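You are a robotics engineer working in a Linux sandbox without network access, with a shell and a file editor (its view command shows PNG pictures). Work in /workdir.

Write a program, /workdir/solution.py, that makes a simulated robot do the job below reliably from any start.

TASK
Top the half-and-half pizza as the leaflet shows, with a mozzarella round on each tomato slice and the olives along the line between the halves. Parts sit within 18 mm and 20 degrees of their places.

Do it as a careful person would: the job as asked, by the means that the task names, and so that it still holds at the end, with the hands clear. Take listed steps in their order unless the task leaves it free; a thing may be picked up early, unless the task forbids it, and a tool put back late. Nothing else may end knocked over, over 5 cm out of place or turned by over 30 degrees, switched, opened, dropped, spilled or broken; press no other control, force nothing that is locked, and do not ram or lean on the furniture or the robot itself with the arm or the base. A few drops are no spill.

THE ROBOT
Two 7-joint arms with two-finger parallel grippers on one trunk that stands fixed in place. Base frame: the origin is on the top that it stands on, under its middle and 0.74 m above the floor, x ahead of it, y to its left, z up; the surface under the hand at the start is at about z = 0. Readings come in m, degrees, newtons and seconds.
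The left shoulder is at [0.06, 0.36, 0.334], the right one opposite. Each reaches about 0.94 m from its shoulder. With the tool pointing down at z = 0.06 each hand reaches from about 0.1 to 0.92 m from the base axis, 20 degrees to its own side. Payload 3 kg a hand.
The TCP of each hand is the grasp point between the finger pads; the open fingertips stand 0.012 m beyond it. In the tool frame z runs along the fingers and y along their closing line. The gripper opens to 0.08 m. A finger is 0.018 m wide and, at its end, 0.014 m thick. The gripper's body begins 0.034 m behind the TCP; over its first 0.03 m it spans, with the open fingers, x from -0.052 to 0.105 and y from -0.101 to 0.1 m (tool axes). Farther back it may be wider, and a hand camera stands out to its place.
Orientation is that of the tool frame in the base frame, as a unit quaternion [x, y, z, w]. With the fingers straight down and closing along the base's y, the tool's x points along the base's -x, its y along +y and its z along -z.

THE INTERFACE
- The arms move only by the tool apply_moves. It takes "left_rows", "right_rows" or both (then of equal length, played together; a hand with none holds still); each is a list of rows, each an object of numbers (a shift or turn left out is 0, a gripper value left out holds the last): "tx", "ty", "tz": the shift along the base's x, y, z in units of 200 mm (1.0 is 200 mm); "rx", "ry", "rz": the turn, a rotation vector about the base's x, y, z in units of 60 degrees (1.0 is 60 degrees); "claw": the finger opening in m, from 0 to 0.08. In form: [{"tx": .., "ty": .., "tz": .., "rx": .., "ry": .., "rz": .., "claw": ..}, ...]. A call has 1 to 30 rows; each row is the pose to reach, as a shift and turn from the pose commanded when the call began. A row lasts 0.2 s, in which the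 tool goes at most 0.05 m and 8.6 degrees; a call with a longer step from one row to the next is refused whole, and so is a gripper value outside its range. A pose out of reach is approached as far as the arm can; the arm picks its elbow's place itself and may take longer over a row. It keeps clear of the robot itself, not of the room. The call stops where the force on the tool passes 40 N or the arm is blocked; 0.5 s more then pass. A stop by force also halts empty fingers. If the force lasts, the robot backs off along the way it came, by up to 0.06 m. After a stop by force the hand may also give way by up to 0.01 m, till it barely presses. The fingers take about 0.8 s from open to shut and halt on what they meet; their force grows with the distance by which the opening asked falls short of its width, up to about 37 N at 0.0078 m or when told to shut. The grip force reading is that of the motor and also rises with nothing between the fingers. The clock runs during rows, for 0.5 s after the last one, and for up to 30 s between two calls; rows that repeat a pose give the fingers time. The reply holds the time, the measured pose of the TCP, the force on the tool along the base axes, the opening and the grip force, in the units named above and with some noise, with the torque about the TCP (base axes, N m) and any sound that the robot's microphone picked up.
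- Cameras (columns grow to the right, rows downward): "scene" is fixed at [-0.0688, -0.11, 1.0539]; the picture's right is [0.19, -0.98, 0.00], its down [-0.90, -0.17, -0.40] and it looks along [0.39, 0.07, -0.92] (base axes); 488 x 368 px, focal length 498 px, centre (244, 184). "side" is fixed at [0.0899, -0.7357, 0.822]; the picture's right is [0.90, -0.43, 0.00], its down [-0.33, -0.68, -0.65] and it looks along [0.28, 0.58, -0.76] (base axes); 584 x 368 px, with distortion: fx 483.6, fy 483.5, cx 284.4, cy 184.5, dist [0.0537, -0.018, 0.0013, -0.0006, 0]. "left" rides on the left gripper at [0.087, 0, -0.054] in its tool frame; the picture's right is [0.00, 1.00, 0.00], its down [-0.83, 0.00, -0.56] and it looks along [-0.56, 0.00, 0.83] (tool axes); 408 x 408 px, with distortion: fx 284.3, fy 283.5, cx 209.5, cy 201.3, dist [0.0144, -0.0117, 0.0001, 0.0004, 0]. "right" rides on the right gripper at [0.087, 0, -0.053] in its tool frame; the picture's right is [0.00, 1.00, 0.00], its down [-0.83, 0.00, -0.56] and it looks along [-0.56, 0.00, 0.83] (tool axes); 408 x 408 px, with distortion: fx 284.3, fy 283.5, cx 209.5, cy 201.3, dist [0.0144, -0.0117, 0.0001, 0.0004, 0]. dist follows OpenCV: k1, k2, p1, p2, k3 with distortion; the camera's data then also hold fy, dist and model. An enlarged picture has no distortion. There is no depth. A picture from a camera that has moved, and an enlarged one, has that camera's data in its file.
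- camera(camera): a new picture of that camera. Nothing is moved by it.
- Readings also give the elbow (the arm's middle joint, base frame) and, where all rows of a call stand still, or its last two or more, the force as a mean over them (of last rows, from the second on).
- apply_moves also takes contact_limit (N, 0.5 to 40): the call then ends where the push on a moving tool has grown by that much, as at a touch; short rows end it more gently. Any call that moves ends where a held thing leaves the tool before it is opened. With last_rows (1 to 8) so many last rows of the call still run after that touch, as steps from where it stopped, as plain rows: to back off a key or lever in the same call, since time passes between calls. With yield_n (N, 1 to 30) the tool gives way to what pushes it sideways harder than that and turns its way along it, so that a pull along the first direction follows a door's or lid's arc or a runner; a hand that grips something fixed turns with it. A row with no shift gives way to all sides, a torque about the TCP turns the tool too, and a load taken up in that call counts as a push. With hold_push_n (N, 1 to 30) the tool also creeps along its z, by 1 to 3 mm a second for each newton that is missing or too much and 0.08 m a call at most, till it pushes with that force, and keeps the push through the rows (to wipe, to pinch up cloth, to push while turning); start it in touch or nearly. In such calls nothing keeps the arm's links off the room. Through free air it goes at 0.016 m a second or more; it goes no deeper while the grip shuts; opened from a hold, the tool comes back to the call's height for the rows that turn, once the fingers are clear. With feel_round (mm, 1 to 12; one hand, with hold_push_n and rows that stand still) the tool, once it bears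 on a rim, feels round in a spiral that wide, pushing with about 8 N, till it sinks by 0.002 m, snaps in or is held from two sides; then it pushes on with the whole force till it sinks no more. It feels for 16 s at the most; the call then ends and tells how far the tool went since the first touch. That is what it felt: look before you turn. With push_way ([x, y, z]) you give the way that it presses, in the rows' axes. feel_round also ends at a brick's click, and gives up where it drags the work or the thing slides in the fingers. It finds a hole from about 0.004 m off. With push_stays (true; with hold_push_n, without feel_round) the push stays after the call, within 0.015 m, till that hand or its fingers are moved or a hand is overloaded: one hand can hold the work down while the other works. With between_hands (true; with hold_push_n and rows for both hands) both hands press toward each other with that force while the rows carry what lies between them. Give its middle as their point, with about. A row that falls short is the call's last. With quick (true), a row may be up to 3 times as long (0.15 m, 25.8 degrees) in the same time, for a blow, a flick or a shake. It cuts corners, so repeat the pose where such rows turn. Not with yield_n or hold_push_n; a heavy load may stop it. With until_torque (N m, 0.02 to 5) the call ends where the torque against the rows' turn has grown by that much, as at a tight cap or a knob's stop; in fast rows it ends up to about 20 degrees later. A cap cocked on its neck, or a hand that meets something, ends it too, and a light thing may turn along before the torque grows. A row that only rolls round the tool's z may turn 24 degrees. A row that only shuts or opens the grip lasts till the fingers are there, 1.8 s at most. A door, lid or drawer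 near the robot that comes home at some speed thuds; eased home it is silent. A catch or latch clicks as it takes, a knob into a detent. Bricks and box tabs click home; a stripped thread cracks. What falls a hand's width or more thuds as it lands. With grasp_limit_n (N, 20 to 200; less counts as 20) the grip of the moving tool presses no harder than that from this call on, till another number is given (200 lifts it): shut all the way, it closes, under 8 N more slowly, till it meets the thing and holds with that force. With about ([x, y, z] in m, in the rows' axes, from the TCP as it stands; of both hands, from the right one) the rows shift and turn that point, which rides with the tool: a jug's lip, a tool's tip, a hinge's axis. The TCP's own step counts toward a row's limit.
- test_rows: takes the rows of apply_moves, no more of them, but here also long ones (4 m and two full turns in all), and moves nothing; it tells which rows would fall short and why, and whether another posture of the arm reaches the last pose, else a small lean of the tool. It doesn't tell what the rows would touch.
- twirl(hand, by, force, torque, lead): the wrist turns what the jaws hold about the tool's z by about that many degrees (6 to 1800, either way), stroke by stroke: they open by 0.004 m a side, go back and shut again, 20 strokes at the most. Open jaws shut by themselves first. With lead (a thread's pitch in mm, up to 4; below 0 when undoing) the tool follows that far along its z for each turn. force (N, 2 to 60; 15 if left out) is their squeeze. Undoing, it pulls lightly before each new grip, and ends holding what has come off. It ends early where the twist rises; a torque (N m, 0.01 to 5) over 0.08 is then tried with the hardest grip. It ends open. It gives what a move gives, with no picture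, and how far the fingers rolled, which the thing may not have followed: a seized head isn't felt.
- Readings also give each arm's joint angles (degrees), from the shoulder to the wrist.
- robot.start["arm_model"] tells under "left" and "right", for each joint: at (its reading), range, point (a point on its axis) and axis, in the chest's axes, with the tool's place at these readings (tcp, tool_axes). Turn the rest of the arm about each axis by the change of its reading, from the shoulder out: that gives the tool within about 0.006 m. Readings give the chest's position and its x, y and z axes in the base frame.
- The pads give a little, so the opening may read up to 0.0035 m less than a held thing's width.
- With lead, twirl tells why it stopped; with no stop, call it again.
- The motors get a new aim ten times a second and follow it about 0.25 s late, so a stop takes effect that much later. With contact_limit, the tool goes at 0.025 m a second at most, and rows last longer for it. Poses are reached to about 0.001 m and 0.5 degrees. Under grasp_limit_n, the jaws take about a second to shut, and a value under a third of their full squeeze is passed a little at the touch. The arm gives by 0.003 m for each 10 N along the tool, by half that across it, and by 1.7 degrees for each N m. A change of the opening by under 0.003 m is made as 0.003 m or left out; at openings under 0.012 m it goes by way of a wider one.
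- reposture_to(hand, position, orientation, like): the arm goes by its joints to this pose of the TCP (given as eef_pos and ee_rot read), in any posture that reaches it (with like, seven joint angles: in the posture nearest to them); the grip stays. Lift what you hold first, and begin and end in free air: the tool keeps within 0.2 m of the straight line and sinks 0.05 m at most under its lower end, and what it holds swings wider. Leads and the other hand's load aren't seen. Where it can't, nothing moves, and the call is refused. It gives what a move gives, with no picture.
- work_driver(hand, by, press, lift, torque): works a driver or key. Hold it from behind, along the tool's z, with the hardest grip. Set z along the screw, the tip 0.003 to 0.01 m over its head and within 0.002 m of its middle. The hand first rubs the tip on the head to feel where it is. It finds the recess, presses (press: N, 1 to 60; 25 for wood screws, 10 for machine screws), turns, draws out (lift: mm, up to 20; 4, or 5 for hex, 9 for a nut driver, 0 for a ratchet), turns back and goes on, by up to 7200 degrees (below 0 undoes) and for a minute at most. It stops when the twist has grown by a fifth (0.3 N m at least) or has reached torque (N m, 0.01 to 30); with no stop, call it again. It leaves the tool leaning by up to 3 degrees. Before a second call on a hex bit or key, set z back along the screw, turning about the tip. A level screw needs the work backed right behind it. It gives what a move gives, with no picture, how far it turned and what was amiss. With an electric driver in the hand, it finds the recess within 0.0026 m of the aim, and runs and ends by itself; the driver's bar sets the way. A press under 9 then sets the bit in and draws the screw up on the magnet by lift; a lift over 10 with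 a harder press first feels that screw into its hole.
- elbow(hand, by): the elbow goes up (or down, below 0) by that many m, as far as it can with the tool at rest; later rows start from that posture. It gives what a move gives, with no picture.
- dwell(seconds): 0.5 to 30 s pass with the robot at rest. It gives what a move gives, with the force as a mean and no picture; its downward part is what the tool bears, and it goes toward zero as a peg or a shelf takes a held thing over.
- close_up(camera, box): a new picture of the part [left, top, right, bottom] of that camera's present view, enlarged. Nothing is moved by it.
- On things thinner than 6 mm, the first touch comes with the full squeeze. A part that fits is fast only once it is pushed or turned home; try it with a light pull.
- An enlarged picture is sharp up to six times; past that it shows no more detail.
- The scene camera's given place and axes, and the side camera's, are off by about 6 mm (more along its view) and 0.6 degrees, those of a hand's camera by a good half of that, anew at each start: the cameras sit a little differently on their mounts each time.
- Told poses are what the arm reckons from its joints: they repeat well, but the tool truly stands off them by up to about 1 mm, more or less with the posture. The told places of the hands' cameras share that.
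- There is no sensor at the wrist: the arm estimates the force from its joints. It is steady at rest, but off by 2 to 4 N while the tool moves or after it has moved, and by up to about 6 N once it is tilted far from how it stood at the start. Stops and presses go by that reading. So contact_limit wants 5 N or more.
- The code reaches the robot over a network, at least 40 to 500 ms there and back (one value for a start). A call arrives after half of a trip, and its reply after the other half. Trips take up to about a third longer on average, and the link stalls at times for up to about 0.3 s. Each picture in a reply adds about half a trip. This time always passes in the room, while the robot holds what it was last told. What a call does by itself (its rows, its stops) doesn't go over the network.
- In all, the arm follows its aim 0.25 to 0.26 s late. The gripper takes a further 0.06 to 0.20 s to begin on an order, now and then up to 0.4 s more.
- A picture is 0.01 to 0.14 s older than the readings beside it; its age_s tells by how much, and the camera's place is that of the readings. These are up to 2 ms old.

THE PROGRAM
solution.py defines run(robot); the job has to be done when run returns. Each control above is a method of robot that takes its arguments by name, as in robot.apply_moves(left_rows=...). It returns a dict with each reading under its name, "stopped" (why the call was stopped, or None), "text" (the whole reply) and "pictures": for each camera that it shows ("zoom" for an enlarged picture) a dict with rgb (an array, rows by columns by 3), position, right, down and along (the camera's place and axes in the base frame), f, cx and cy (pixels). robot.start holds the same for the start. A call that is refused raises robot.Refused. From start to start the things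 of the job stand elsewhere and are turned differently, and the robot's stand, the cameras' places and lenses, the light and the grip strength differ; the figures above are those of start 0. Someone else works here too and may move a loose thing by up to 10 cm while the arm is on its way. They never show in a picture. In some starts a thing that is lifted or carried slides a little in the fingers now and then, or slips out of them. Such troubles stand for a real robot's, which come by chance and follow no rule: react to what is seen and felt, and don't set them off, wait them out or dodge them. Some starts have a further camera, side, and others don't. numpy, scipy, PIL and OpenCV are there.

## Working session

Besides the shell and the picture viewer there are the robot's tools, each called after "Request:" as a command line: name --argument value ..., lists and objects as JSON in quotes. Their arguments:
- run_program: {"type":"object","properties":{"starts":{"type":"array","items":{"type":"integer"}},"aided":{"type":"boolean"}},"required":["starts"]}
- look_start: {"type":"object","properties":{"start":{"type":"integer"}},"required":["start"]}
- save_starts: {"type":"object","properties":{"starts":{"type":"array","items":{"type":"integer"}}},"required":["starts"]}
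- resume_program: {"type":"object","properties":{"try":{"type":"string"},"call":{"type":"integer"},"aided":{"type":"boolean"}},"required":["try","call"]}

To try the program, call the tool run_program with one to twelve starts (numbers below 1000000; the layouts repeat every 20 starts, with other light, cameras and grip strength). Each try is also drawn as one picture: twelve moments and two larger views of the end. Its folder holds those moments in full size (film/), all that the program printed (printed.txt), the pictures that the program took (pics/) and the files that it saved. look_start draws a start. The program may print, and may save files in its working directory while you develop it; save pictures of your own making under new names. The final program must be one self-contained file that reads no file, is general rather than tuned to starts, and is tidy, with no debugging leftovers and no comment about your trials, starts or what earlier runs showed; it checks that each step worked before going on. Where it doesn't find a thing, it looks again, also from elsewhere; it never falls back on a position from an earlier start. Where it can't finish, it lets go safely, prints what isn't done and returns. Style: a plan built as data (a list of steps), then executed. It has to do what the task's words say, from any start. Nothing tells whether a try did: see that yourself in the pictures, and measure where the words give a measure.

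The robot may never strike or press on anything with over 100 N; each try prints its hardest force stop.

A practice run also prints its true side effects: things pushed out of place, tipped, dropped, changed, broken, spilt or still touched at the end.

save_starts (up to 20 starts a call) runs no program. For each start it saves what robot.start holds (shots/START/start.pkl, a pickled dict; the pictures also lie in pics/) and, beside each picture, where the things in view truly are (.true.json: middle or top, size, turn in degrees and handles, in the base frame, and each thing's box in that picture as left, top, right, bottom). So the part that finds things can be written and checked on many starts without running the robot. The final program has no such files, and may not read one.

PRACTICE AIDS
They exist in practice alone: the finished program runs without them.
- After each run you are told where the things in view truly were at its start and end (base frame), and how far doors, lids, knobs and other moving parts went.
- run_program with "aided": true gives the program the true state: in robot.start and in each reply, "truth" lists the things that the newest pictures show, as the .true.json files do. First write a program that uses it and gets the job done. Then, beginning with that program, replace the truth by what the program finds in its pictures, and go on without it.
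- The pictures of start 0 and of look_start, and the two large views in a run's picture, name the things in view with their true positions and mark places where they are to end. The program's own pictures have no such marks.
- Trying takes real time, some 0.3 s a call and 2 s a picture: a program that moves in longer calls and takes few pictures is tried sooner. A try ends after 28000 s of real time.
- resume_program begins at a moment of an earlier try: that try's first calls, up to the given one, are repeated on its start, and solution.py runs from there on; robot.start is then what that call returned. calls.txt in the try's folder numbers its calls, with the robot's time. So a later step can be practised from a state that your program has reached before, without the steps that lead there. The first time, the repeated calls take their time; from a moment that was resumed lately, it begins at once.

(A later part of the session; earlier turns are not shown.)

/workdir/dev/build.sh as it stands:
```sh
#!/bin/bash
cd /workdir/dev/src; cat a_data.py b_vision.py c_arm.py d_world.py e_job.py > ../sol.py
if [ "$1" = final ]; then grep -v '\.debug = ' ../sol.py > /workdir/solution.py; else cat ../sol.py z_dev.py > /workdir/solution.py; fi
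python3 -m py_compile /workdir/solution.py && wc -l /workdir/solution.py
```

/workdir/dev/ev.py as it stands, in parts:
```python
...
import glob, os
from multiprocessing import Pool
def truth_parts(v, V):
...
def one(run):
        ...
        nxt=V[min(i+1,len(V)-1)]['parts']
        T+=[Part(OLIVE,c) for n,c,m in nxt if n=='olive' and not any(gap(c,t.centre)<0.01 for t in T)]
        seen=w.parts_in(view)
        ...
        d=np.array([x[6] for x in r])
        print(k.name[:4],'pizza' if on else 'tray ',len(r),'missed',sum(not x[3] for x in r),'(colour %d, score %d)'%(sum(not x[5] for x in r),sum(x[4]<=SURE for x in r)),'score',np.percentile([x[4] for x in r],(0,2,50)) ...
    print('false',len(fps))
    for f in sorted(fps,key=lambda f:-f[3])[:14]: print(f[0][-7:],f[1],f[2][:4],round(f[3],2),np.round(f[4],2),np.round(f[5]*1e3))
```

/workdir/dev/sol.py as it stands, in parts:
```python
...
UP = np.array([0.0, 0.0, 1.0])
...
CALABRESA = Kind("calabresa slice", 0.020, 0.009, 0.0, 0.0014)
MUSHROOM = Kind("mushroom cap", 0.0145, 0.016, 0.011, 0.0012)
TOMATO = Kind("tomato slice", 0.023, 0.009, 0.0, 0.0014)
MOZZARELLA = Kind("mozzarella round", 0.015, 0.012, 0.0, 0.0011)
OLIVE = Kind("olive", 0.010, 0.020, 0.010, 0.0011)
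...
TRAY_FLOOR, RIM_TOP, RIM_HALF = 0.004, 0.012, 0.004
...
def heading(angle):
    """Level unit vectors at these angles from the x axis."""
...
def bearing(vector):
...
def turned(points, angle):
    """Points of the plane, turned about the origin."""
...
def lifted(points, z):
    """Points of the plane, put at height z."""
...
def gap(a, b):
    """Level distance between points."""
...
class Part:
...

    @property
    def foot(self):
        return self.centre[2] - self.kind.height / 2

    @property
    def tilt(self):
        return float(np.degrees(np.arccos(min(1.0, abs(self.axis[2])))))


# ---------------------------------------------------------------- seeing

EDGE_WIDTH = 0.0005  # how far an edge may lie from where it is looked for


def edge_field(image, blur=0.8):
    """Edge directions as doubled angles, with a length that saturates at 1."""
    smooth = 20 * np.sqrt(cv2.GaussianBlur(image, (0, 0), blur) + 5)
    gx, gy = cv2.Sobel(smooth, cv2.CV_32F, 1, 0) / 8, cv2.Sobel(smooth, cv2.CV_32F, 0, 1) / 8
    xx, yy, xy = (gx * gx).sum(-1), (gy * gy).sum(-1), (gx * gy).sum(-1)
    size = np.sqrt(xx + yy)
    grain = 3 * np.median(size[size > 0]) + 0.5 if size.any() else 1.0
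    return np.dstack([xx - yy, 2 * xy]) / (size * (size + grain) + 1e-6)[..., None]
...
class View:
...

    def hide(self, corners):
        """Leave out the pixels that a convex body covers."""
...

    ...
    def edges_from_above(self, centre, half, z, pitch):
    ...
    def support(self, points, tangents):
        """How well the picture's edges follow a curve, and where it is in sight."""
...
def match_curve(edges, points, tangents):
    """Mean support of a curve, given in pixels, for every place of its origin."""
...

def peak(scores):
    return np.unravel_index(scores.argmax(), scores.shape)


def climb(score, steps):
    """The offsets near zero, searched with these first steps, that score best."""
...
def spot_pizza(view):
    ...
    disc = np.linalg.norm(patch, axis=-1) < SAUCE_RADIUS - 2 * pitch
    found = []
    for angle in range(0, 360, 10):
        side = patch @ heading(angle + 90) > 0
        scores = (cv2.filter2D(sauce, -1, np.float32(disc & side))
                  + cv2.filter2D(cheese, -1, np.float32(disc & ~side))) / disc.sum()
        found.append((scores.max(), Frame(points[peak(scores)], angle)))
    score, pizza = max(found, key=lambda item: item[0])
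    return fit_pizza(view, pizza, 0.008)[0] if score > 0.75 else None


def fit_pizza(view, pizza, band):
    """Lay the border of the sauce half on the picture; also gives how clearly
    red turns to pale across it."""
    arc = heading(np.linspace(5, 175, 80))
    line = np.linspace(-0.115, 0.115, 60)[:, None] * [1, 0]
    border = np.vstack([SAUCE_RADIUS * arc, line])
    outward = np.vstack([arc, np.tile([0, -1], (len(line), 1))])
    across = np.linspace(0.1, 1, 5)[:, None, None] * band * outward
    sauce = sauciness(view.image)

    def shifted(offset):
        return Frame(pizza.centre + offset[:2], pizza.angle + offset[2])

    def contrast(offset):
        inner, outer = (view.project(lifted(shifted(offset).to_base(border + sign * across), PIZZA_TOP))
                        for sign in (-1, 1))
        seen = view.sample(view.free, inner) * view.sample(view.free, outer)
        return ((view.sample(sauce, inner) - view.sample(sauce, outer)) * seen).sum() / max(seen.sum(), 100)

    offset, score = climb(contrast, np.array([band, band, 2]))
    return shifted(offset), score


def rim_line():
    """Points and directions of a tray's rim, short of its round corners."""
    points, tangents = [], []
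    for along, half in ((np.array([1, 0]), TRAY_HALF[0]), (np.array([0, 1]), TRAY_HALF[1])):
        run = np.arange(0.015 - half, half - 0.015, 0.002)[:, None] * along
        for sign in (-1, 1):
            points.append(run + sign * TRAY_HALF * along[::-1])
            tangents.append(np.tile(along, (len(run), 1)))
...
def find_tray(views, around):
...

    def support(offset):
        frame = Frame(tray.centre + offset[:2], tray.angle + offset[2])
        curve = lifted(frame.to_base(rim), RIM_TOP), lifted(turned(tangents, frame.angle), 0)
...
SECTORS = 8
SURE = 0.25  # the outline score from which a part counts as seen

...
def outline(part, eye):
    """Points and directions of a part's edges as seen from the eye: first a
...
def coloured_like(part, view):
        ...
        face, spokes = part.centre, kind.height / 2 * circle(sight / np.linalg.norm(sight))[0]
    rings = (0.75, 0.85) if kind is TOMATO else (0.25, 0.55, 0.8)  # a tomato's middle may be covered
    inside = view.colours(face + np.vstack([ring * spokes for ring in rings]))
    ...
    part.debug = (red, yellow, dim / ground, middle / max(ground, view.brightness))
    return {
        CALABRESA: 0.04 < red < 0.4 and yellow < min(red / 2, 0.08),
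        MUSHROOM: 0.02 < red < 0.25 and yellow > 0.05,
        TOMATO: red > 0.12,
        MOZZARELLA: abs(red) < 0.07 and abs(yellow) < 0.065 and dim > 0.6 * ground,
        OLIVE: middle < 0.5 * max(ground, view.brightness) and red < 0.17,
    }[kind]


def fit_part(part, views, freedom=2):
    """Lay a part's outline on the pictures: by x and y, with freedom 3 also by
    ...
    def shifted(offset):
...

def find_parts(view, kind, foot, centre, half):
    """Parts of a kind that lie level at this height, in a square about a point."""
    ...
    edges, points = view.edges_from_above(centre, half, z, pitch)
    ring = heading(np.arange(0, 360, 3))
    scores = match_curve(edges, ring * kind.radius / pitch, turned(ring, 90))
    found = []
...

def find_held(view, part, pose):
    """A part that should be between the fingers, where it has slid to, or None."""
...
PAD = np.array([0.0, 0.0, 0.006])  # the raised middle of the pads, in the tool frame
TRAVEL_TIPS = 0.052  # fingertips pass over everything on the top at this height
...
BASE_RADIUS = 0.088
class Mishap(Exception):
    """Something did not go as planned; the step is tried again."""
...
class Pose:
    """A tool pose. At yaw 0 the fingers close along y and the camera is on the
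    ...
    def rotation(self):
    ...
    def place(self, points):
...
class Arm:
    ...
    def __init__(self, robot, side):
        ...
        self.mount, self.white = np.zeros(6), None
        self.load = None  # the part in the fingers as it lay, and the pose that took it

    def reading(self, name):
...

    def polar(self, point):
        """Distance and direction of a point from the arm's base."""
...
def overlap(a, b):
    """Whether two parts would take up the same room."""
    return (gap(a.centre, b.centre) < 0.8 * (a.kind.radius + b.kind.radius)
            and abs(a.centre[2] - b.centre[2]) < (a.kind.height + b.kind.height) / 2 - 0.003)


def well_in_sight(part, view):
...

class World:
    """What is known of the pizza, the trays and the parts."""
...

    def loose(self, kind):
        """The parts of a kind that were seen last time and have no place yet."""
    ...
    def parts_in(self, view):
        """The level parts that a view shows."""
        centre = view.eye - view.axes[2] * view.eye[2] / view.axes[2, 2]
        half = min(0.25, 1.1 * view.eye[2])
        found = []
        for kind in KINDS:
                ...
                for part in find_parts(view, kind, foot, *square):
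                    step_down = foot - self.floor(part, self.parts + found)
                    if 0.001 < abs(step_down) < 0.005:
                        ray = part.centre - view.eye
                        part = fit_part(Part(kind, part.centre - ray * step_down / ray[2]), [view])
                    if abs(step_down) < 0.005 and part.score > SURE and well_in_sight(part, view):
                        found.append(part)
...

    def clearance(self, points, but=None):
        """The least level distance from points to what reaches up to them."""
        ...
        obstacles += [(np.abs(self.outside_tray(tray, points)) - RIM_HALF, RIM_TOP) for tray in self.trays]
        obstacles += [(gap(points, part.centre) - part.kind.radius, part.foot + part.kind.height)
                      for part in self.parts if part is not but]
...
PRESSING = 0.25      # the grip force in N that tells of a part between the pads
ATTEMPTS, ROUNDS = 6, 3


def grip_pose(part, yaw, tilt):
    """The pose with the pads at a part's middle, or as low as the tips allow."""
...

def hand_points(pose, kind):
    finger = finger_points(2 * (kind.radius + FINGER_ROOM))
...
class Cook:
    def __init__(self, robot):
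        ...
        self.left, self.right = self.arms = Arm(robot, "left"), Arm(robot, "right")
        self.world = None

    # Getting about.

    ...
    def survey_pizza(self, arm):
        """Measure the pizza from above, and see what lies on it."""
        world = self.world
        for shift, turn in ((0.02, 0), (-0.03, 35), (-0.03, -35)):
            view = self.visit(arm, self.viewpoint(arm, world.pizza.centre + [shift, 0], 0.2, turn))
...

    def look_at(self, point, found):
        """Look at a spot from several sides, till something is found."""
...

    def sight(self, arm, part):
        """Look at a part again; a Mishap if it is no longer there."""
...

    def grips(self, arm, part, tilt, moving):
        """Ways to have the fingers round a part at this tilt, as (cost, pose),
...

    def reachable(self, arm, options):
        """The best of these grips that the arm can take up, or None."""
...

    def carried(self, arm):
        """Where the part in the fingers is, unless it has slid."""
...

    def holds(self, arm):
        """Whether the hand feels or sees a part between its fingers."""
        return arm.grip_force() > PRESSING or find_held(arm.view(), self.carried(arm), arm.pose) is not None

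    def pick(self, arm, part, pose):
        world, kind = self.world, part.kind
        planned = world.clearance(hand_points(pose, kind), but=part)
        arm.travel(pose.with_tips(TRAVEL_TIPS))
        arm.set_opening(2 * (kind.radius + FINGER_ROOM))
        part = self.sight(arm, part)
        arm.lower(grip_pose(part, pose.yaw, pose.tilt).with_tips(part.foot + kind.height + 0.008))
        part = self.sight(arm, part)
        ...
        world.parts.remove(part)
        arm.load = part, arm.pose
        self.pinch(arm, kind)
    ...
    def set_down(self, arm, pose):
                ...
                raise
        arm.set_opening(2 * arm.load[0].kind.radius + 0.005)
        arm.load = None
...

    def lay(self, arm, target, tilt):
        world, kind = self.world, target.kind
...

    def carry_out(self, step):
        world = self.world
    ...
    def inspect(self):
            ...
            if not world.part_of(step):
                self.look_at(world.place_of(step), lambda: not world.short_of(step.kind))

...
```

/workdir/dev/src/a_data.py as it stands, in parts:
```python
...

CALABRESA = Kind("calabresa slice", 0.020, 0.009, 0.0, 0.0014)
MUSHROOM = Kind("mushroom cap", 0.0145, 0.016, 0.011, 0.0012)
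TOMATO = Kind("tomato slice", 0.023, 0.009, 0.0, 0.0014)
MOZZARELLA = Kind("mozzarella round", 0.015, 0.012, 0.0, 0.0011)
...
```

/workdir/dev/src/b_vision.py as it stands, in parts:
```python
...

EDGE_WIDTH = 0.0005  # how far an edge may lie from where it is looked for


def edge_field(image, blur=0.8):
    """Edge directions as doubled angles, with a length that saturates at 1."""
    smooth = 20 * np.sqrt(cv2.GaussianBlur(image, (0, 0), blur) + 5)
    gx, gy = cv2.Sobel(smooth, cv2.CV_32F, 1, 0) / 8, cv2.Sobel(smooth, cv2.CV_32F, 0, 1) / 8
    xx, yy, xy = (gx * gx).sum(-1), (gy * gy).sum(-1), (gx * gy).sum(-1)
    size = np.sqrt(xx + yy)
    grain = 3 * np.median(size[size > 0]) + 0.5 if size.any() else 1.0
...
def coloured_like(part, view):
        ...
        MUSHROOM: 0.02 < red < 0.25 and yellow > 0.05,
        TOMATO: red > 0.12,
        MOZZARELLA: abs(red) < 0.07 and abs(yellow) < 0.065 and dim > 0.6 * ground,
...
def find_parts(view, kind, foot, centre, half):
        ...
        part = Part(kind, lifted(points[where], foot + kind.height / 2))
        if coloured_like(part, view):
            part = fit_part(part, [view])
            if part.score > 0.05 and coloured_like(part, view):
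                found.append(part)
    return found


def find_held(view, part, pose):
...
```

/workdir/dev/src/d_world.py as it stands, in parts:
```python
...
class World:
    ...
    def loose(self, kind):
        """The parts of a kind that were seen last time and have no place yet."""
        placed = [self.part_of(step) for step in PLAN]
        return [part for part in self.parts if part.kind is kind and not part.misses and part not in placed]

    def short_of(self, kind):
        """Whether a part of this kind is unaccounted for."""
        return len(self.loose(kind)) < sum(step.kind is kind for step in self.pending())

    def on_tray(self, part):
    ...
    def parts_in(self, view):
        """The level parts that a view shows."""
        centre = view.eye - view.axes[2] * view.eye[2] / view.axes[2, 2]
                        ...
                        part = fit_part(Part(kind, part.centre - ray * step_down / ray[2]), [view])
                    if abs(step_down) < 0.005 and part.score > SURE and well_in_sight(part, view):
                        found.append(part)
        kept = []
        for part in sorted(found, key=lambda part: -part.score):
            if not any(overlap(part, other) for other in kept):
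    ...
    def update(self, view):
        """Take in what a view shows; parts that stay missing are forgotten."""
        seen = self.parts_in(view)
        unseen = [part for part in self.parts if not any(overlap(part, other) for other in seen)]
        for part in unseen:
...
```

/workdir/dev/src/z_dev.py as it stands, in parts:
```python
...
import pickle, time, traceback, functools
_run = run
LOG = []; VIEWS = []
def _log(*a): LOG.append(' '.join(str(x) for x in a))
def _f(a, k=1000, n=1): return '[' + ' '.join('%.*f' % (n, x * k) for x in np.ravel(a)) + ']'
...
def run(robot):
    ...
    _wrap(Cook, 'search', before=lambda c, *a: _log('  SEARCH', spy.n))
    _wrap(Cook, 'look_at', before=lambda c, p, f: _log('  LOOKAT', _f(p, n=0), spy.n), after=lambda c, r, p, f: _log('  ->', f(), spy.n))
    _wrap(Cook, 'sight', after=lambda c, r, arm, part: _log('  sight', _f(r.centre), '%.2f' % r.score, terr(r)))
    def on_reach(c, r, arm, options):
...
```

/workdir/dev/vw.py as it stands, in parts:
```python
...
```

View /tmp/m.png

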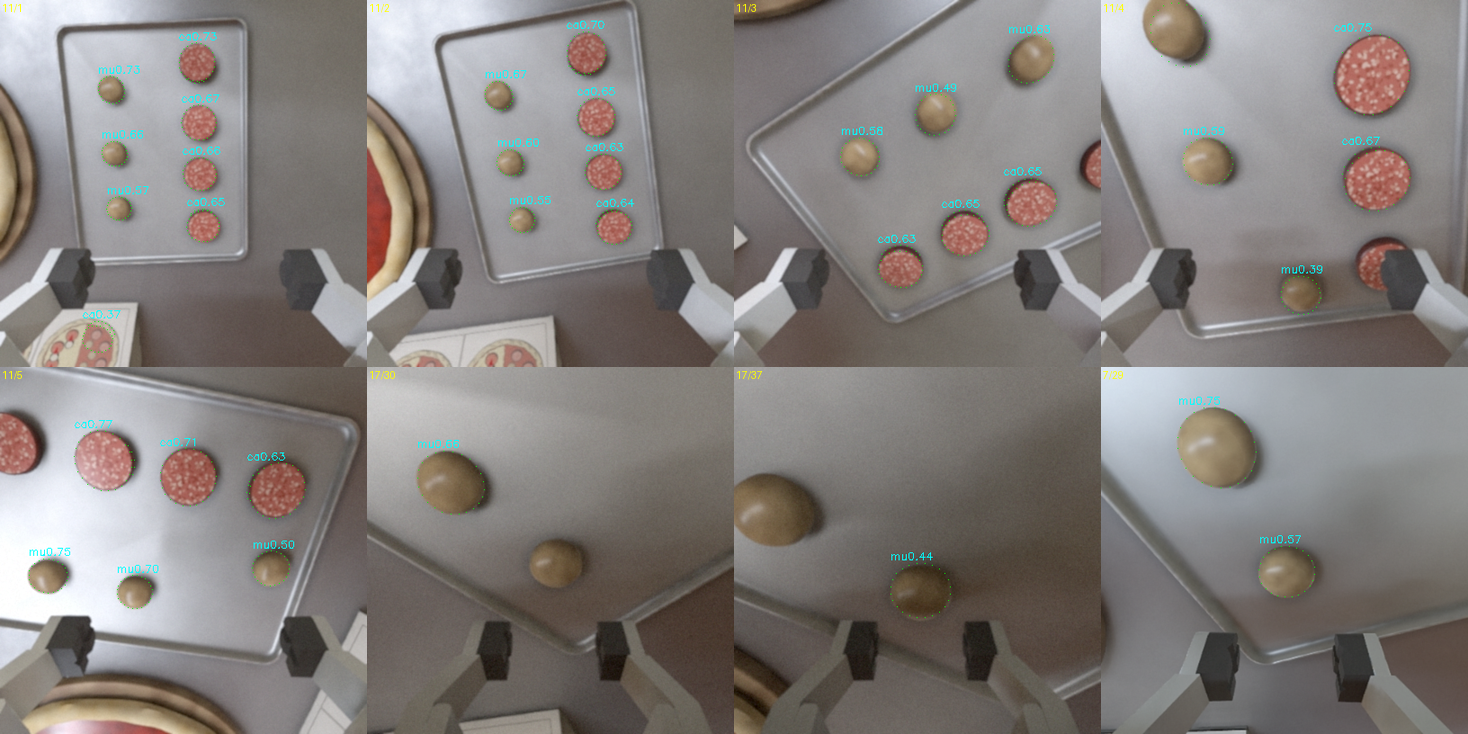

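```bash
cd /workdir/dev/src; python3 - <<'E'
def sub(f, a, b):
    s=open(f).read(); assert s.count(a)==1, (f,a,s.count(a)); open(f,'w').write(s.replace(a,b))
sub('b_vision.py','''    smooth = 20 * np.sqrt(cv2.GaussianBlur(image, (0, 0), blur) + 5)
''','''    smooth = 20 * np.sqrt(cv2.GaussianBlur(image, (0, 0), blur) + 5)
    hue = cv2.GaussianBlur(smooth - smooth.mean(-1, keepdims=True), (0, 0), blur)
    smooth += HUE_WEIGHT * hue
''')
sub('b_vision.py','''EDGE_WIDTH = 0.0005  # how far an edge may lie from where it is looked for
''','''EDGE_WIDTH = 0.0005  # how far an edge may lie from where it is looked for
HUE_WEIGHT = 2.0     # changes of hue count for more than shadows
''')
sub('b_vision.py','''        if coloured_like(part, view):
            part = fit_part(part, [view])
''','''        if coloured_like(part, view):
            if kind.dome:  # seen aslant, its outline is longer than the ring
                away = lifted(heading(bearing(part.centre - view.eye)), 0)
                part = max((Part(kind, part.centre + shift * away) for shift in np.arange(-0.006, 0.0061, 0.001)),
                           key=lambda other: outline_score(other, view))
            part = fit_part(part, [view])
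''')
sub('d_world.py','''                    if abs(step_down) < 0.005 and part.score > SURE and well_in_sight(part, view):
                        found.append(part)
        kept = []
''','''                    if abs(step_down) < 0.005 and self.room(part.centre[None]) > -0.02:
                        found.append(part)
        found += [fit_part(part, [view]) for part in self.parts if well_in_sight(part, view)]
        found = [part for part in found if part.score > SURE and well_in_sight(part, view) and coloured_like(part, view)]
        kept = []
''')
sub('d_world.py','''        """The level parts that a view shows."""''','''        """The parts that a view shows: level ones anywhere, known ones where they were."""''')
sub('b_vision.py','''            if part.score > 0.05 and coloured_like(part, view):
''','''            if part.score > SURE / 2:
''')
E
cd ..; sed -i "s/^from multiprocessing import Pool/from multiprocessing import Pool\nif os.environ.get('HW'): sol.HUE_WEIGHT=float(os.environ['HW'])/" ev.py
python3 - <<'E'
s=open('/workdir/dev/ev.py').read()
s=s.replace("T+=[Part(OLIVE,c) for n,c,m in nxt if n=='olive' and not any(gap(c,t.centre)<0.01 for t in T)]","T+=[Part(OLIVE,c) for n,c,m in (v['parts'] if v['tag']=='sight' else nxt) if n=='olive' and not m and not any(gap(c,t.centre)<0.01 for t in T)]\n        if os.environ.get('NOPRIOR'): w.parts=[p for p in w.parts if False]")
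s=s.replace("'feat',' '.join('%.2f..%.2f'%tuple(np.nanpercentile(d[:,j],(0.5,99.5))) for j in range(d.shape[1])))","'err',np.percentile([x[8]*1e3 for x in r],(50,95,100)).round(1),'feat',' '.join('%.2f..%.2f'%tuple(np.nanpercentile(d[:,j],(0.5,99.5))) for j in range(d.shape[1])) if os.environ.get('FEAT') else '')").replace('[:14]','[:8]')
open('/workdir/dev/ev.py','w').write(s)
E
./build.sh; for h in 0 2; do echo HW $h; NOPRIOR=1 HW=$h python3 ev.py 019_start17 019_start11 019_start7 019_start15; done
```

```text
1227 /workdir/solution.py
HW 0
cala tray  56 missed 0 (colour 0, score 0) score [0.51 0.51 0.7 ] err [1.1 1.7 2. ] feat 
cala pizza 98 missed 1 (colour 1, score 0) score [0.35 0.47 0.7 ] err [1.2 2.2 2.8] feat 
mush tray  58 missed 1 (colour 0, score 0) score [0.33 0.38 0.56] err [1.3 2.4 4.7] feat 
mush pizza 72 missed 1 (colour 0, score 0) score [0.33 0.34 0.66] err [1.  1.6 2.6] feat 
toma tray  56 missed 1 (colour 1, score 0) score [0.66 0.68 0.81] err [0.8 1.4 1.7] feat 
toma pizza 87 missed 6 (colour 0, score 3) score [0.19 0.24 0.69] err [0.9 3.4 4.1] feat 
mozz tray  103 missed 0 (colour 0, score 0) score [0.43 0.55 0.84] err [0.7 1.3 1.6] feat 
mozz pizza 61 missed 0 (colour 0, score 0) score [0.45 0.57 0.79] err [0.8 1.5 1.7] feat 
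oliv tray  78 missed 1 (colour 1, score 1) score [0.03 0.31 0.82] err [0.5 1.3 2.9] feat 
oliv pizza 31 missed 0 (colour 0, score 0) score [0.29 0.29 0.48] err [0.1 1.3 2.1] feat 
false 14
start11 87 oliv 0.57 [0.05 0.02 0.24 0.26] [427.  10.  32.]
start17 111 oliv 0.57 [0.04 0.02 0.21 0.23] [475. -91.  32.]
_start7 85 oliv 0.53 [0.06 0.05 0.27 0.24] [379.  11.  32.]
start11 84 oliv 0.5 [0.06 0.02 0.16 0.19] [329.  11.  32.]
start15 86 oliv 0.46 [0.05 0.05 0.3  0.24] [379. -90.  32.]
start17 101 oliv 0.45 [0.05 0.03 0.21 0.2 ] [378. -89.  32.]
start15 88 oliv 0.35 [0.05 0.03 0.13 0.2 ] [474. -91.  32.]
_start7 36 toma 0.3 [0.15 0.03 0.1  0.56] [454.  59.  26.]
HW 2
cala tray  56 missed 0 (colour 0, score 0) score [0.65 0.69 0.81] err [1.  1.8 2. ] feat 
cala pizza 98 missed 1 (colour 1, score 0) score [0.41 0.44 0.67] err [1.1 2.2 2.9] feat 
mush tray  58 missed 2 (colour 0, score 0) score [0.48 0.53 0.7 ] err [1.2 1.8 2. ] feat 
mush pizza 72 missed 1 (colour 0, score 0) score [0.45 0.48 0.68] err [0.9 1.6 2.2] feat 
toma tray  56 missed 1 (colour 1, score 0) score [0.76 0.79 0.9 ] err [0.8 1.5 1.7] feat 
toma pizza 87 missed 3 (colour 0, score 1) score [0.2  0.27 0.76] err [0.8 1.9 3.5] feat 
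mozz tray  103 missed 0 (colour 0, score 0) score [0.52 0.57 0.84] err [0.7 1.3 1.5] feat 
mozz pizza 61 missed 2 (colour 0, score 0) score [0.52 0.57 0.77] err [0.9 1.6 1.8] feat 
oliv tray  78 missed 2 (colour 1, score 1) score [0.03 0.28 0.81] err [0.5 1.3 2.9] feat 
oliv pizza 31 missed 0 (colour 0, score 0) score [0.33 0.34 0.54] err [0.4 1.4 2.2] feat 
false 15
start11 87 oliv 0.64 [0.05 0.02 0.24 0.26] [427.  10.  32.]
start17 111 oliv 0.63 [0.05 0.02 0.21 0.23] [475. -91.  32.]
_start7 85 oliv 0.62 [0.05 0.05 0.27 0.24] [379.  11.  32.]
start15 86 oliv 0.57 [0.05 0.05 0.3  0.24] [379. -90.  32.]
start11 84 oliv 0.57 [0.06 0.03 0.16 0.19] [329.  12.  32.]
start17 101 oliv 0.53 [0.05 0.03 0.22 0.2 ] [378. -89.  32.]
start15 88 oliv 0.41 [0.05 0.03 0.12 0.2 ] [473. -91.  32.]
start17 52 cala 0.4 [0.09 0.   0.69 0.93] [ 200. -448.    8.]
```

```bash
cd /workdir/dev/src; python3 - <<'E'
def sub(f, a, b):
    s=open(f).read(); assert s.count(a)==1, (f,a,s.count(a)); open(f,'w').write(s.replace(a,b))
sub('b_vision.py','TOMATO: red > 0.12,','TOMATO: red > 0.06,')
sub('d_world.py','''        seen = self.parts_in(view)
''','''        seen = [part for part in self.parts_in(view) if not any(
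            overlap(part, known) and known.kind is not part.kind and known.score > part.score and not known.misses
            for known in self.parts)]
''')
sub('d_world.py','''        """The parts of a kind that were seen last time and have no place yet."""
        placed = [self.part_of(step) for step in PLAN]
        return [part for part in self.parts if part.kind is kind and not part.misses and part not in placed]

    def short_of(self, kind):
        """Whether a part of this kind is unaccounted for."""
        return len(self.loose(kind)) < sum(step.kind is kind for step in self.pending())
''','''        """The clearest parts of a kind that have no place yet, as many as are needed."""
        placed = [self.part_of(step) for step in PLAN]
        parts = [part for part in self.parts if part.kind is kind and not part.misses and part not in placed]
        return sorted(parts, key=lambda part: -part.score)[:self.needed(kind)]

    def needed(self, kind):
        return sum(step.kind is kind for step in self.pending())

    def short_of(self, kind):
        """Whether a part of this kind is unaccounted for."""
        return len(self.loose(kind)) < self.needed(kind)
''')
sub('a_data.py','0.020, 0.009, 0.0, 0.0014','0.020, 0.009, 0.0, 0.0013')
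sub('a_data.py','0.023, 0.009, 0.0, 0.0014','0.023, 0.009, 0.0, 0.0012')
E
cd ..; ./build.sh; cat >> ev.py <<'E'
    for x in [x for x in rows if not x[3]][:14]: print('miss',x[0][-7:],x[1],x[2][:4],round(x[4],2),x[5],np.round(x[6],2),np.round(x[7]*1e3),round(x[8]*1e3,1))
E
sed -i "s/for f in sorted(fps,key=lambda f:-f\[3\])/for f in sorted([f for f in fps if not (f[2]=='olive' and f[5][2]>0.03 and f[3]>0.35)],key=lambda f:-f[3])/" ev.py; python3 ev.py 019 | cut -c1-110
```

```text
1233 /workdir/solution.py
cala tray  111 missed 0 (colour 0, score 0) score [0.65 0.69 0.81] err [0.8 1.7 2. ] feat 
cala pizza 174 missed 2 (colour 1, score 0) score [0.41 0.46 0.67] err [1.1 2.1 2.9] feat 
mush tray  99 missed 2 (colour 0, score 0) score [0.48 0.54 0.72] err [1.  1.9 2.1] feat 
mush pizza 123 missed 1 (colour 0, score 0) score [0.45 0.5  0.68] err [0.9 1.6 2.5] feat 
toma tray  108 missed 0 (colour 0, score 0) score [0.76 0.79 0.88] err [0.9 1.9 2.5] feat 
toma pizza 163 missed 2 (colour 0, score 2) score [0.16 0.28 0.76] err [0.9 2.2 2.7] feat 
mozz tray  180 missed 0 (colour 0, score 0) score [0.52 0.57 0.81] err [0.9 2.  2.6] feat 
mozz pizza 113 missed 0 (colour 0, score 0) score [0.52 0.56 0.76] err [1.1 2.4 3.3] feat 
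oliv tray  143 missed 1 (colour 1, score 1) score [0.03 0.46 0.78] err [0.6 1.4 3.5] feat 
oliv pizza 56 missed 0 (colour 0, score 0) score [0.33 0.35 0.54] err [0.3 1.5 2.2] feat 
false 21
start17 110 oliv 0.34 [0.08 0.02 0.12 0.2 ] [474. -91.  32.]
_start7 36 toma 0.31 [0.14 0.04 0.1  0.57] [454.  59.  26.]
start13 80 mozz 0.3 [-0.01  0.02  1.17  1.24] [ 404. -172.   37.]
start15 47 cala 0.27 [0.38 0.08 0.42 0.51] [ 365. -433.    8.]
start17 47 cala 0.26 [0.3  0.04 0.32 0.51] [ 326. -453.    8.]
start18 80 toma 0.26 [0.46 0.1  0.37 0.49] [ 454. -137.   26.]
start15 51 cala 0.26 [0.35 0.07 0.46 0.57] [ 304. -436.    8.]
miss start15 82 toma 0.2 True [0.35 0.06 0.45 0.55] [ 459. -138.   26.] 0.8
miss start17 13 mush 0.48 True [0.06 0.1  0.7  0.89] [433. 230.  12.] 1.5
miss start17 37 mush 0.66 True [0.05 0.09 0.58 0.67] [309. 167.  12.] 0.6
miss start17 55 cala 0.55 False [ 0.02 -0.02  1.45  1.77] [301. -44.  26.] 0.3
miss start17 81 mush 0.65 True [0.05 0.11 2.33 0.72] [421. -63.  29.] 2.2
miss start17 98 oliv 0.03 False [-0.03 -0.    0.89  0.91] [ 254. -313.   14.] 2.2
miss start18 64 toma 0.16 True [0.37 0.05 0.4  0.42] [ 460. -137.   26.] 1.5
miss _start6 32 cala 0.61 True [0.21 0.04 1.25 0.57] [460. 156.  26.] 0.6
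```

```bash
cd /workdir/dev/src; python3 - <<'E'
def sub(f, a, b):
    s=open(f).read(); assert s.count(a)==1, (f,a,s.count(a)); open(f,'w').write(s.replace(a,b))
def between(f,a,b,new):
    s=open(f).read(); i=s.index(a); j=s.index(b,i) if b else len(s); open(f,'w').write(s[:i]+new+s[j:])
between('a_data.py','''    @property
    def foot''',None,'''    @property
    def tilt(self):
        return float(np.degrees(np.arccos(min(1.0, abs(self.axis[2])))))

    @property
    def half_height(self):
        lean = 0 if self.kind.dome else self.tilt
        return heading(lean) @ [self.kind.height / 2, self.kind.radius]

    @property
    def foot(self):
        return self.centre[2] - self.half_height

    @property
    def top(self):
        return self.centre[2] + self.half_height

    def set_on(self, floor):
        return replace(self, centre=lifted(self.centre[:2], floor + self.half_height))

''')
sub('b_vision.py','SURE = 0.25 ','SURE = 0.3 ')
sub('b_vision.py','''    def hide(self, corners):''','''    @property
    def field(self):
        """The middle and half width of the square of the top that it shows well."""
        return self.on_ray(self.eye + self.axes[2], 0.0), min(0.25, 1.1 * self.eye[2])

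    def on_ray(self, point, z):
        """The point at height z that lies in line with this one."""
        return self.eye + (point - self.eye) * (z - self.eye[2]) / (point[2] - self.eye[2])

    def hide(self, corners):''')
sub('b_vision.py','''def climb(''','''def peaks(scores, points, apart, count):
    """The points with the best scores, some way apart."""
    for _ in range(count):
        where = peak(scores)
        if scores[where] < 0.15:
            return
        scores = scores * (gap(points, points[where]) > apart)
        yield points[where]


def climb(''')
between('b_vision.py','''    ring = heading(np.arange(0, 360, 3))
    scores = match_curve''','def find_held','''    found = []
    for point in peaks(match_oval(edges, kind.radius / pitch), points, kind.radius, 14):
        part = Part(kind, lifted(point, foot + kind.height / 2))
        if coloured_like(part, view):
            if kind.dome:  # seen aslant, its outline is longer than a ring
                away = lifted(heading(bearing(part.centre - view.eye)), 0)
                part = max((Part(kind, part.centre + shift * away) for shift in np.arange(-0.006, 0.0061, 0.001)),
                           key=lambda other: outline_score(other, view))
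            found.append(fit_part(part, [view]))
    return found


def oval_spots(view, kind):
    """Points where a view shows an oval of about a kind's size and colour."""
    pitch, z = 0.001, 0.02
    edges, points = view.edges_from_above(*view.field, z, pitch)
    shapes = [(1, 0)] + [(ratio, angle) for ratio in (0.88, 0.75, 0.6) for angle in range(0, 180, 30)]
    scores = np.max([match_oval(edges, scale * kind.radius / pitch, *shape)
                     for scale in (0.92, 1.0, 1.08, 1.17) for shape in shapes], 0)
    small = replace(kind, radius=0.7 * kind.radius, height=0.7 * kind.height * bool(kind.dome))
    spots = [lifted(point, z) for point in peaks(scores, points, kind.radius / 2, 25)]
    return [spot for spot in spots if coloured_like(Part(small, spot), view)]


LEANS = [UP] + [lifted(np.sin(lean) * heading(turn), np.cos(lean))
                for lean in np.radians([12, 24, 36, 52, 90]) for turn in range(0, 360, 30)]


def fit_stray(kind, spot, view, views):
    """The part, at any height and tilt, that shows at a spot of one view and fits all views best."""
    guesses = []
    for z in np.arange(0.006, 0.056, 0.003):
        face = view.on_ray(spot, z)
        for axis in [UP] if kind.dome else LEANS:
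            depth = kind.height / 2 - kind.dome
            guesses.append(Part(kind, face - np.copysign(depth, axis @ (view.eye - face)) * axis, axis))
    guesses = sorted((guess for guess in guesses if guess.foot > -0.005), key=lambda guess: -fit_of(guess, views))
    fits = [fit_part(guess, views, 3 if kind.dome else 5) for guess in guesses[:3]]
    return max(fits, key=lambda part: fit_of(part, views))


''')
sub('b_vision.py','''def peak(scores):''','''def match_oval(edges, radius, ratio=1, angle=0):
    ring = heading(np.arange(0, 360, 3))
    return match_curve(edges, turned(radius * ring * [1, ratio], angle), turned(turned(ring, 90) * [1, ratio], angle))


def peak(scores):''')
between('b_vision.py','''    def support(offset):
        moved = shifted''','def find_parts','''    steps = np.array([0.001, 0.001, 0.002, 0.1, 0.1])[:freedom]
    best = shifted(climb(lambda offset: fit_of(shifted(offset), views), steps)[0])
    best.score = max(outline_score(best, view) for view in views)
    return best


''')
sub('b_vision.py','''def fit_part(part''','''def fit_of(part, views):
    return np.mean([view.support(*outline(part, view.eye))[0].mean() for view in views])


def fit_part(part''')
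sub('b_vision.py','''    rings = (0.75, 0.85) if kind is TOMATO''','''    rings = (0.75, 0.85) if kind.name == TOMATO.name''')
between('b_vision.py','''    return {
        CALABRESA''','\n\ndef fit_of','''    return {
        CALABRESA.name: 0.04 < red < 0.4 and yellow < min(red / 2, 0.08),
        MUSHROOM.name: 0.02 < red < 0.25 and yellow > 0.05,
        TOMATO.name: red > 0.06,
        MOZZARELLA.name: abs(red) < 0.07 and abs(yellow) < 0.065 and dim > 0.6 * ground,
        OLIVE.name: middle < 0.5 * max(ground, view.brightness) and red < 0.17,
    }[kind.name]
''')
sub('d_world.py','''        centre = view.eye - view.axes[2] * view.eye[2] / view.axes[2, 2]
        half = min(0.25, 1.1 * view.eye[2])
''','''        centre, half = view.field
''')
sub('d_world.py','''                        ray = part.centre - view.eye
                        part = fit_part(Part(kind, part.centre - ray * step_down / ray[2]), [view])
''','''                        part = fit_part(Part(kind, view.on_ray(part.centre, part.centre[2] - step_down)), [view])
''')
sub('d_world.py','''                    step_down = foot - self.floor(part, self.parts + found)
''','''                    if part.score < SURE / 2:
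                        continue
                    step_down = foot - self.floor(part, self.parts + found)
''')
sub('d_world.py','''        found = [part for part in found if part.score > SURE and well_in_sight(part, view) and coloured_like(part, view)]
        kept = []
        for part in sorted(found, key=lambda part: -part.score):
            if not any(overlap(part, other) for other in kept):
                kept.append(part)
        return kept
''','''        return clearest([part for part in found if part.score > SURE and confirms(view, part)])
''')
sub('d_world.py','''class World:''','''def confirms(view, part):
    return well_in_sight(part, view) and outline_score(part, view) > SURE and coloured_like(part, view)


def clearest(parts):
    """Of parts that overlap, only the one that showed best."""
    kept = []
    for part in sorted(parts, key=lambda part: -part.score):
        if not any(overlap(part, other) for other in kept):
            kept.append(part)
    return kept


class World:''')
sub('d_world.py','''    def clearance(self''','''    def take_in_strays(self, kind, views):
        """Measure, by several views, parts of a kind that may lie on other things or lean on them."""
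        loose = self.loose(kind)
        settled = [part for part in self.parts if part not in loose and not part.misses]
        strays = []
        for view in views:
            spots = [spot for spot in oval_spots(view, kind) if all(
                gap(view.on_ray(spot, part.top - part.kind.dome), part.centre) > 0.005
                for part in strays + [other for other in settled if abs(other.kind.radius - kind.radius) < 0.004])]
            for spot in spots[:5]:
                part = fit_stray(kind, spot, view, views)
                level = fit_part(Part(kind, part.centre).set_on(self.floor(part, settled)), views)
                if fit_of(level, views) > 0.9 * fit_of(part, views):
                    part = level
                if (sum(confirms(other, part) for other in views) >= 2 and self.room(part.centre[None]) > -0.02
                        and not any(overlap(part, other) for other in settled if other.score > part.score - 0.1)):
                    strays.append(part)
        strays = clearest(strays)
        self.parts = strays + [part for part in self.parts if not any(
            overlap(part, other) or (part in loose and gap(part.centre, other.centre) < kind.radius) for other in strays)]

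    def clearance(self''')
sub('d_world.py','''part.kind.radius, part.foot + part.kind.height)''','''part.kind.radius, part.top)''')
sub('d_world.py','''    """Whether two parts would take up the same room."""
    return (gap(a.centre, b.centre) < 0.8 * (a.kind.radius + b.kind.radius)
            and abs(a.centre[2] - b.centre[2]) < (a.kind.height + b.kind.height) / 2 - 0.003)
''','''    """Whether two parts would take up the same room."""
    offset = a.centre - b.centre
    return (np.linalg.norm(offset) < 0.8 * (a.kind.radius + b.kind.radius)
            and all(abs(offset @ part.axis) < (a.kind.height + b.kind.height) / 2 - 0.003 for part in (a, b)))
''')
sub('c_arm.py','''self.load = None  # the part in the fingers as it lay, and the pose that took it''','''self.load = None   # the part in the fingers, in the tool frame
        self.taken = None  # the pose in which it was picked up''')
sub('c_arm.py','''    def polar(self, point):''','''    @property
    def carried(self):
        """Where the part in the fingers is, unless it has slid."""
        return Part(self.load.kind, self.pose.place(self.load.centre), self.pose.rotation.apply(self.load.axis))

    def take_hold(self, part):
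        self.taken = self.pose
        self.load = Part(part.kind, *self.taken.rotation.inv().apply([part.centre - self.taken.position, part.axis]))

    def polar(self, point):''')

f='e_job.py'
between(f,'def grip_pose','def hand_points','''def grip_pose(part, yaw, tilt, hold=PAD):
    """The pose that has a part's middle at this point of the tool, as far as the tips allow."""
    pose = Pose(part.centre, yaw, tilt)
    pose = replace(pose, position=part.centre - pose.rotation.apply(hold))
    return pose.with_tips(max(pose.position[2] - pose.tip_depth, part.foot + TIP_GAP))


def alike(a, b):
    return gap(a.position, b.position) < 0.015 and abs(a.yaw - b.yaw) + abs(a.tilt - b.tilt) < 18


''')
sub(f,'''        self.world = None
''','''        self.world = None
        self.tried = []  # the grips used for the present step; another try prefers others
''')
between(f,'    def look_at(','    def sight(','''    def look_for(self, kind, point):
        """Look at a spot from several sides for a part that may have fallen
        there; whether all of its kind are then accounted for."""
        world, arm = self.world, self.arms_for(point)[0]
        views = []
        for height, turn, tilt in ((0.13, 0, 25), (0.12, 60, 10), (0.12, -60, 10), (0.2, 0, 25)):
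            view = self.visit(arm, self.viewpoint(arm, point, height, turn, tilt))
            if view:
                views.append(view)
                world.update(view)
                if not world.short_of(kind) and all(map(world.lies_free, world.loose(kind))):
                    return True
        world.take_in_strays(kind, views)
        return not world.short_of(kind)

    def search(self, kind):
        """Look all over the top until all parts of a kind are accounted for."""
        world = self.world
        for aside in (0.33, 0.07, 0.2, 0.46):
            for arm in self.arms:
                for ahead in (-0.1, 0.06):
                    point = world.pizza.centre + [ahead, np.copysign(aside, arm.shoulder[1])]
                    if self.look_for(kind, point):
                        return

''')
between(f,'    def grips(','    def reachable','''    def grips(self, arm, part, tilt, moving=None, hold=PAD):
        """Ways to have the fingers round a part at this tilt, as (cost, pose),
        best first. The part being moved is no obstacle, and is taken by a level diameter."""
        direction = arm.polar(part.centre)[1]
        options = []
        for turn in range(-100, 101, 5):
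            pose = grip_pose(part, direction + turn, tilt, hold)
            points = hand_points(pose, part.kind)
            clearance = self.world.clearance(points, but=moving)
            to_base = gap(points, arm.shoulder).min() - BASE_RADIUS
            askew = abs(heading(pose.yaw + 90) @ part.axis[:2]) if part is moving else 0
            if to_base > -0.01 and clearance > -0.002 and askew < 0.3:
                cost = (1000 * (AMPLE - min(clearance, AMPLE)) + 150 * max(0, 0.03 - to_base) + 20 * askew
                        + 0.01 * abs(turn) + 0.06 * tilt + 150 * arm.fold(pose.with_tips(TRAVEL_TIPS))
                        + 3 * sum(alike(pose, other) for other in self.tried))
                options.append((cost, pose))
        return sorted(options, key=lambda option: option[0])

''')
between(f,'    def carried(','    def pick(','''    def holds(self, arm):
        """Whether the hand feels or sees a part between its fingers."""
        return arm.grip_force() > PRESSING or find_held(arm.view(), arm.carried, arm.pose) is not None

''')
sub(f,'''        arm.travel(pose.with_tips(TRAVEL_TIPS))
        arm.set_opening''','''        self.tried.append(pose)
        arm.travel(pose.with_tips(max(TRAVEL_TIPS, part.top + 0.015)))
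        arm.set_opening''')
sub(f,'part.foot + kind.height + 0.008','part.top + 0.008')
sub(f,'arm.load = part, arm.pose','arm.take_hold(part)')
sub(f,'2 * arm.load[0].kind.radius','2 * arm.load.kind.radius')
between(f,'    def lay(','    def carry_out','''    def lay(self, arm, target):
        """Carry the part in the fingers to its target and set it down as level as can be."""
        world, kind = self.world, target.kind
        options = []
        for tilt in TILTS:
            leaning = replace(target, axis=Pose(target.centre, 0, tilt).rotation.apply(arm.load.axis)).set_on(target.foot)
            options += [(cost + 0.4 * leaning.tilt, pose) for cost, pose in self.grips(arm, leaning, tilt, hold=arm.load.centre)]
        pose = self.reachable(arm, sorted(options, key=lambda option: option[0]))
        if pose is None:
            raise Mishap(f"no way was found to lay the {kind.name} down")
        self.tried.append(pose)
        arm.travel(pose.with_tips(TRAVEL_TIPS), CARRY_STRIDE)
        view = arm.view()
        if find_held(view, arm.carried, arm.pose) is None and arm.grip_force() <= PRESSING:
            raise Mishap(f"the {kind.name} was lost on the way")
        self.debug = fit_pizza(view, world.pizza, 0.004)
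        self.set_down(arm, pose)
        world.update(arm.view())

    def recover(self, arm):
        """Put back what the hand still holds; if it has lost it, look back along its way."""
        kind = arm.load.kind
        try:
            if self.holds(arm):
                arm.travel(arm.taken.with_tips(TRAVEL_TIPS), CARRY_STRIDE)
                self.set_down(arm, arm.taken)
        except Mishap as mishap:
            print(f"Putting the {kind.name} back: {mishap}")
        arm.set_opening(2 * (kind.radius + FINGER_ROOM))
        arm.load = None
        for pose in [arm.pose] + arm.path(arm.pose, arm.taken, 0.15):
            if self.look_for(kind, pose.position):
                return

    def attempt(self, step):
        """Take one part, strays first, to a step's place and see that it is there."""
        world = self.world
        part = max(world.loose(step.kind), key=lambda part: (
            not world.lies_free(part), self.arms_for(part.centre)[0].polar(part.centre)[0]))
        target = world.target_of(step)
        arm, pose = self.choose_grip(part, target)
        try:
            self.pick(arm, part, pose)
            self.lay(arm, target)
        except Mishap as mishap:
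            print(f"{step}: {mishap}")
            if arm.load:
                self.recover(arm)
            elif world.short_of(step.kind):
                self.look_for(step.kind, part.centre)
        else:
            if not world.part_of(step):
                self.look_for(step.kind, target.centre)
        arm.raise_elbow()

''')
sub(f,'''        world = self.world
        for _ in range(ATTEMPTS):''','''        world, self.tried = self.world, []
        for _ in range(ATTEMPTS):''')
sub(f,'self.look_at(world.place_of(step), lambda: not world.short_of(step.kind))','self.look_for(step.kind, world.place_of(step))')
sub(f,'ATTEMPTS, ROUNDS = 6, 3','CARRY_STRIDE = 0.015\nATTEMPTS, ROUNDS = 8, 3')
sub('d_world.py','''    def loose(self, kind):''','''    def lies_free(self, part):
        """Whether a part lies on a tray, clear of its rim and of other parts."""
        return (any(self.outside_tray(tray, part.centre) < -part.kind.radius - RIM_HALF for tray in self.trays)
                and all(gap(part.centre, other.centre) > part.kind.radius + other.kind.radius
                        for other in self.parts if other is not part))

    def loose(self, kind):''')
f='z_dev.py'
sub(f,"""    _wrap(Cook, 'look_at', before=lambda c, p, f: _log('  LOOKAT', _f(p, n=0), spy.n), after=lambda c, r, p, f: _log('  ->', f(), spy.n))
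""","""    _wrap(Cook, 'look_for', after=lambda c, r, k, p: _log('  LOOKAT', k.name[:4], _f(p[:2], n=0), r, spy.n))
    _wrap(World, 'take_in_strays', after=lambda w, r, k, v: _log('  STRAY', [(_f(p.centre, n=0), round(p.tilt), round(float(p.score), 2), terr(p)) for p in w.loose(k) if not w.lies_free(p)], 'true', [(_f(t['centre'], n=0), t.get('tilt')) for t in spy.truth or [] if k.name in t['name'] and not any(gap(t['centre'], q.centre) < 0.004 for q in w.parts if q.kind is k and not q.misses)]))
    if DROP:
        rng = np.random.default_rng(int(abs(robot.start['left_eef_pos'][0]) * 1e4)); play = Arm.play; DROPS = []
        def dropping(arm, rows, **k):
            st = [f.name for f in traceback.extract_stack()]
            if arm.load and len(rows) > 4 and 'lay' in st and 'travel' in st and rng.random() < DROP * len(rows) / 20:
                n = int(rng.integers(1, len(rows) - 1)); w = arm.reading('gripper_width')
                play(arm, rows[:n] + [dict(r, claw=w + 0.004) for r in rows[n:n + 2]]); play(arm, [{'claw': w}])
                raise Mishap('DROP injected at ' + _f(arm.pose.position[:2], n=0) + ' r %.0f' % (1000 * gap(arm.pose.position, COOK[0].world.pizza.centre)))
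            play(arm, rows, **k)
        Arm.play = dropping
""")
sub(f,"_run = run\n","_run = run\nDROP = 0.0\n")
E
cd ..; cat > build.sh <<'E'
#!/bin/bash
cd /workdir/dev/src; cat a_data.py b_vision.py c_arm.py d_world.py e_job.py > ../sol.py
if [ "$1" = final ]; then grep -v '\.debug = ' ../sol.py > /workdir/solution.py; else cat ../sol.py z_dev.py | sed "s/^DROP = 0.0/DROP = ${1:-0.0}/" > /workdir/solution.py; fi
python3 -m py_compile /workdir/solution.py && wc -l /workdir/solution.py; python3 -m pyflakes ../sol.py 2>/dev/null
E
./build.sh 0.35; python3 ev.py 019_start17 019_start5 | cut -c1-100
```

```text
1362 /workdir/solution.py
cala tray  28 missed 0 (colour 0, score 0) score [0.65 0.67 0.78] err [0.6 1.4 1.5] feat 
cala pizza 58 missed 1 (colour 1, score 0) score [0.44 0.45 0.69] err [1.2 2.2 2.3] feat 
mush tray  35 missed 2 (colour 0, score 0) score [0.48 0.51 0.69] err [1.1 1.8 2.1] feat 
mush pizza 43 missed 1 (colour 0, score 0) score [0.45 0.48 0.67] err [0.9 1.6 2.2] feat 
toma tray  31 missed 0 (colour 0, score 0) score [0.76 0.79 0.88] err [1.1 1.6 1.7] feat 
toma pizza 43 missed 0 (colour 0, score 0) score [0.32 0.34 0.77] err [0.7 1.2 1.3] feat 
mozz tray  51 missed 0 (colour 0, score 0) score [0.52 0.54 0.81] err [0.9 1.4 1.5] feat 
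mozz pizza 33 missed 0 (colour 0, score 0) score [0.57 0.59 0.77] err [0.8 1.5 1.7] feat 
oliv tray  47 missed 3 (colour 2, score 3) score [0.03 0.26 0.77] err [0.6 1.4 3.1] feat 
oliv pizza 17 missed 0 (colour 0, score 0) score [0.35 0.35 0.5 ] err [0.3 1.4 1.5] feat 
false 4
start17 110 oliv 0.34 [0.08 0.02 0.12 0.2 ] [474. -91.  32.]
miss start17 13 mush 0.48 True [0.06 0.1  0.7  0.89] [433. 230.  12.] 1.5
miss start17 37 mush 0.66 True [0.05 0.09 0.58 0.67] [309. 167.  12.] 0.6
miss start17 55 cala 0.55 False [ 0.02 -0.02  1.45  1.77] [301. -44.  26.] 0.3
miss start17 56 oliv 0.29 True [-0.01  0.01  0.27  0.45] [ 253. -315.   14.] 0.0
miss start17 81 mush 0.65 True [0.05 0.11 2.33 0.72] [421. -63.  29.] 2.2
miss start17 93 oliv 0.29 False [-0.02 -0.    0.24  0.5 ] [ 254. -313.   14.] 3.1
miss start17 98 oliv 0.03 False [-0.03 -0.    0.89  0.91] [ 254. -313.   14.] 2.2
```

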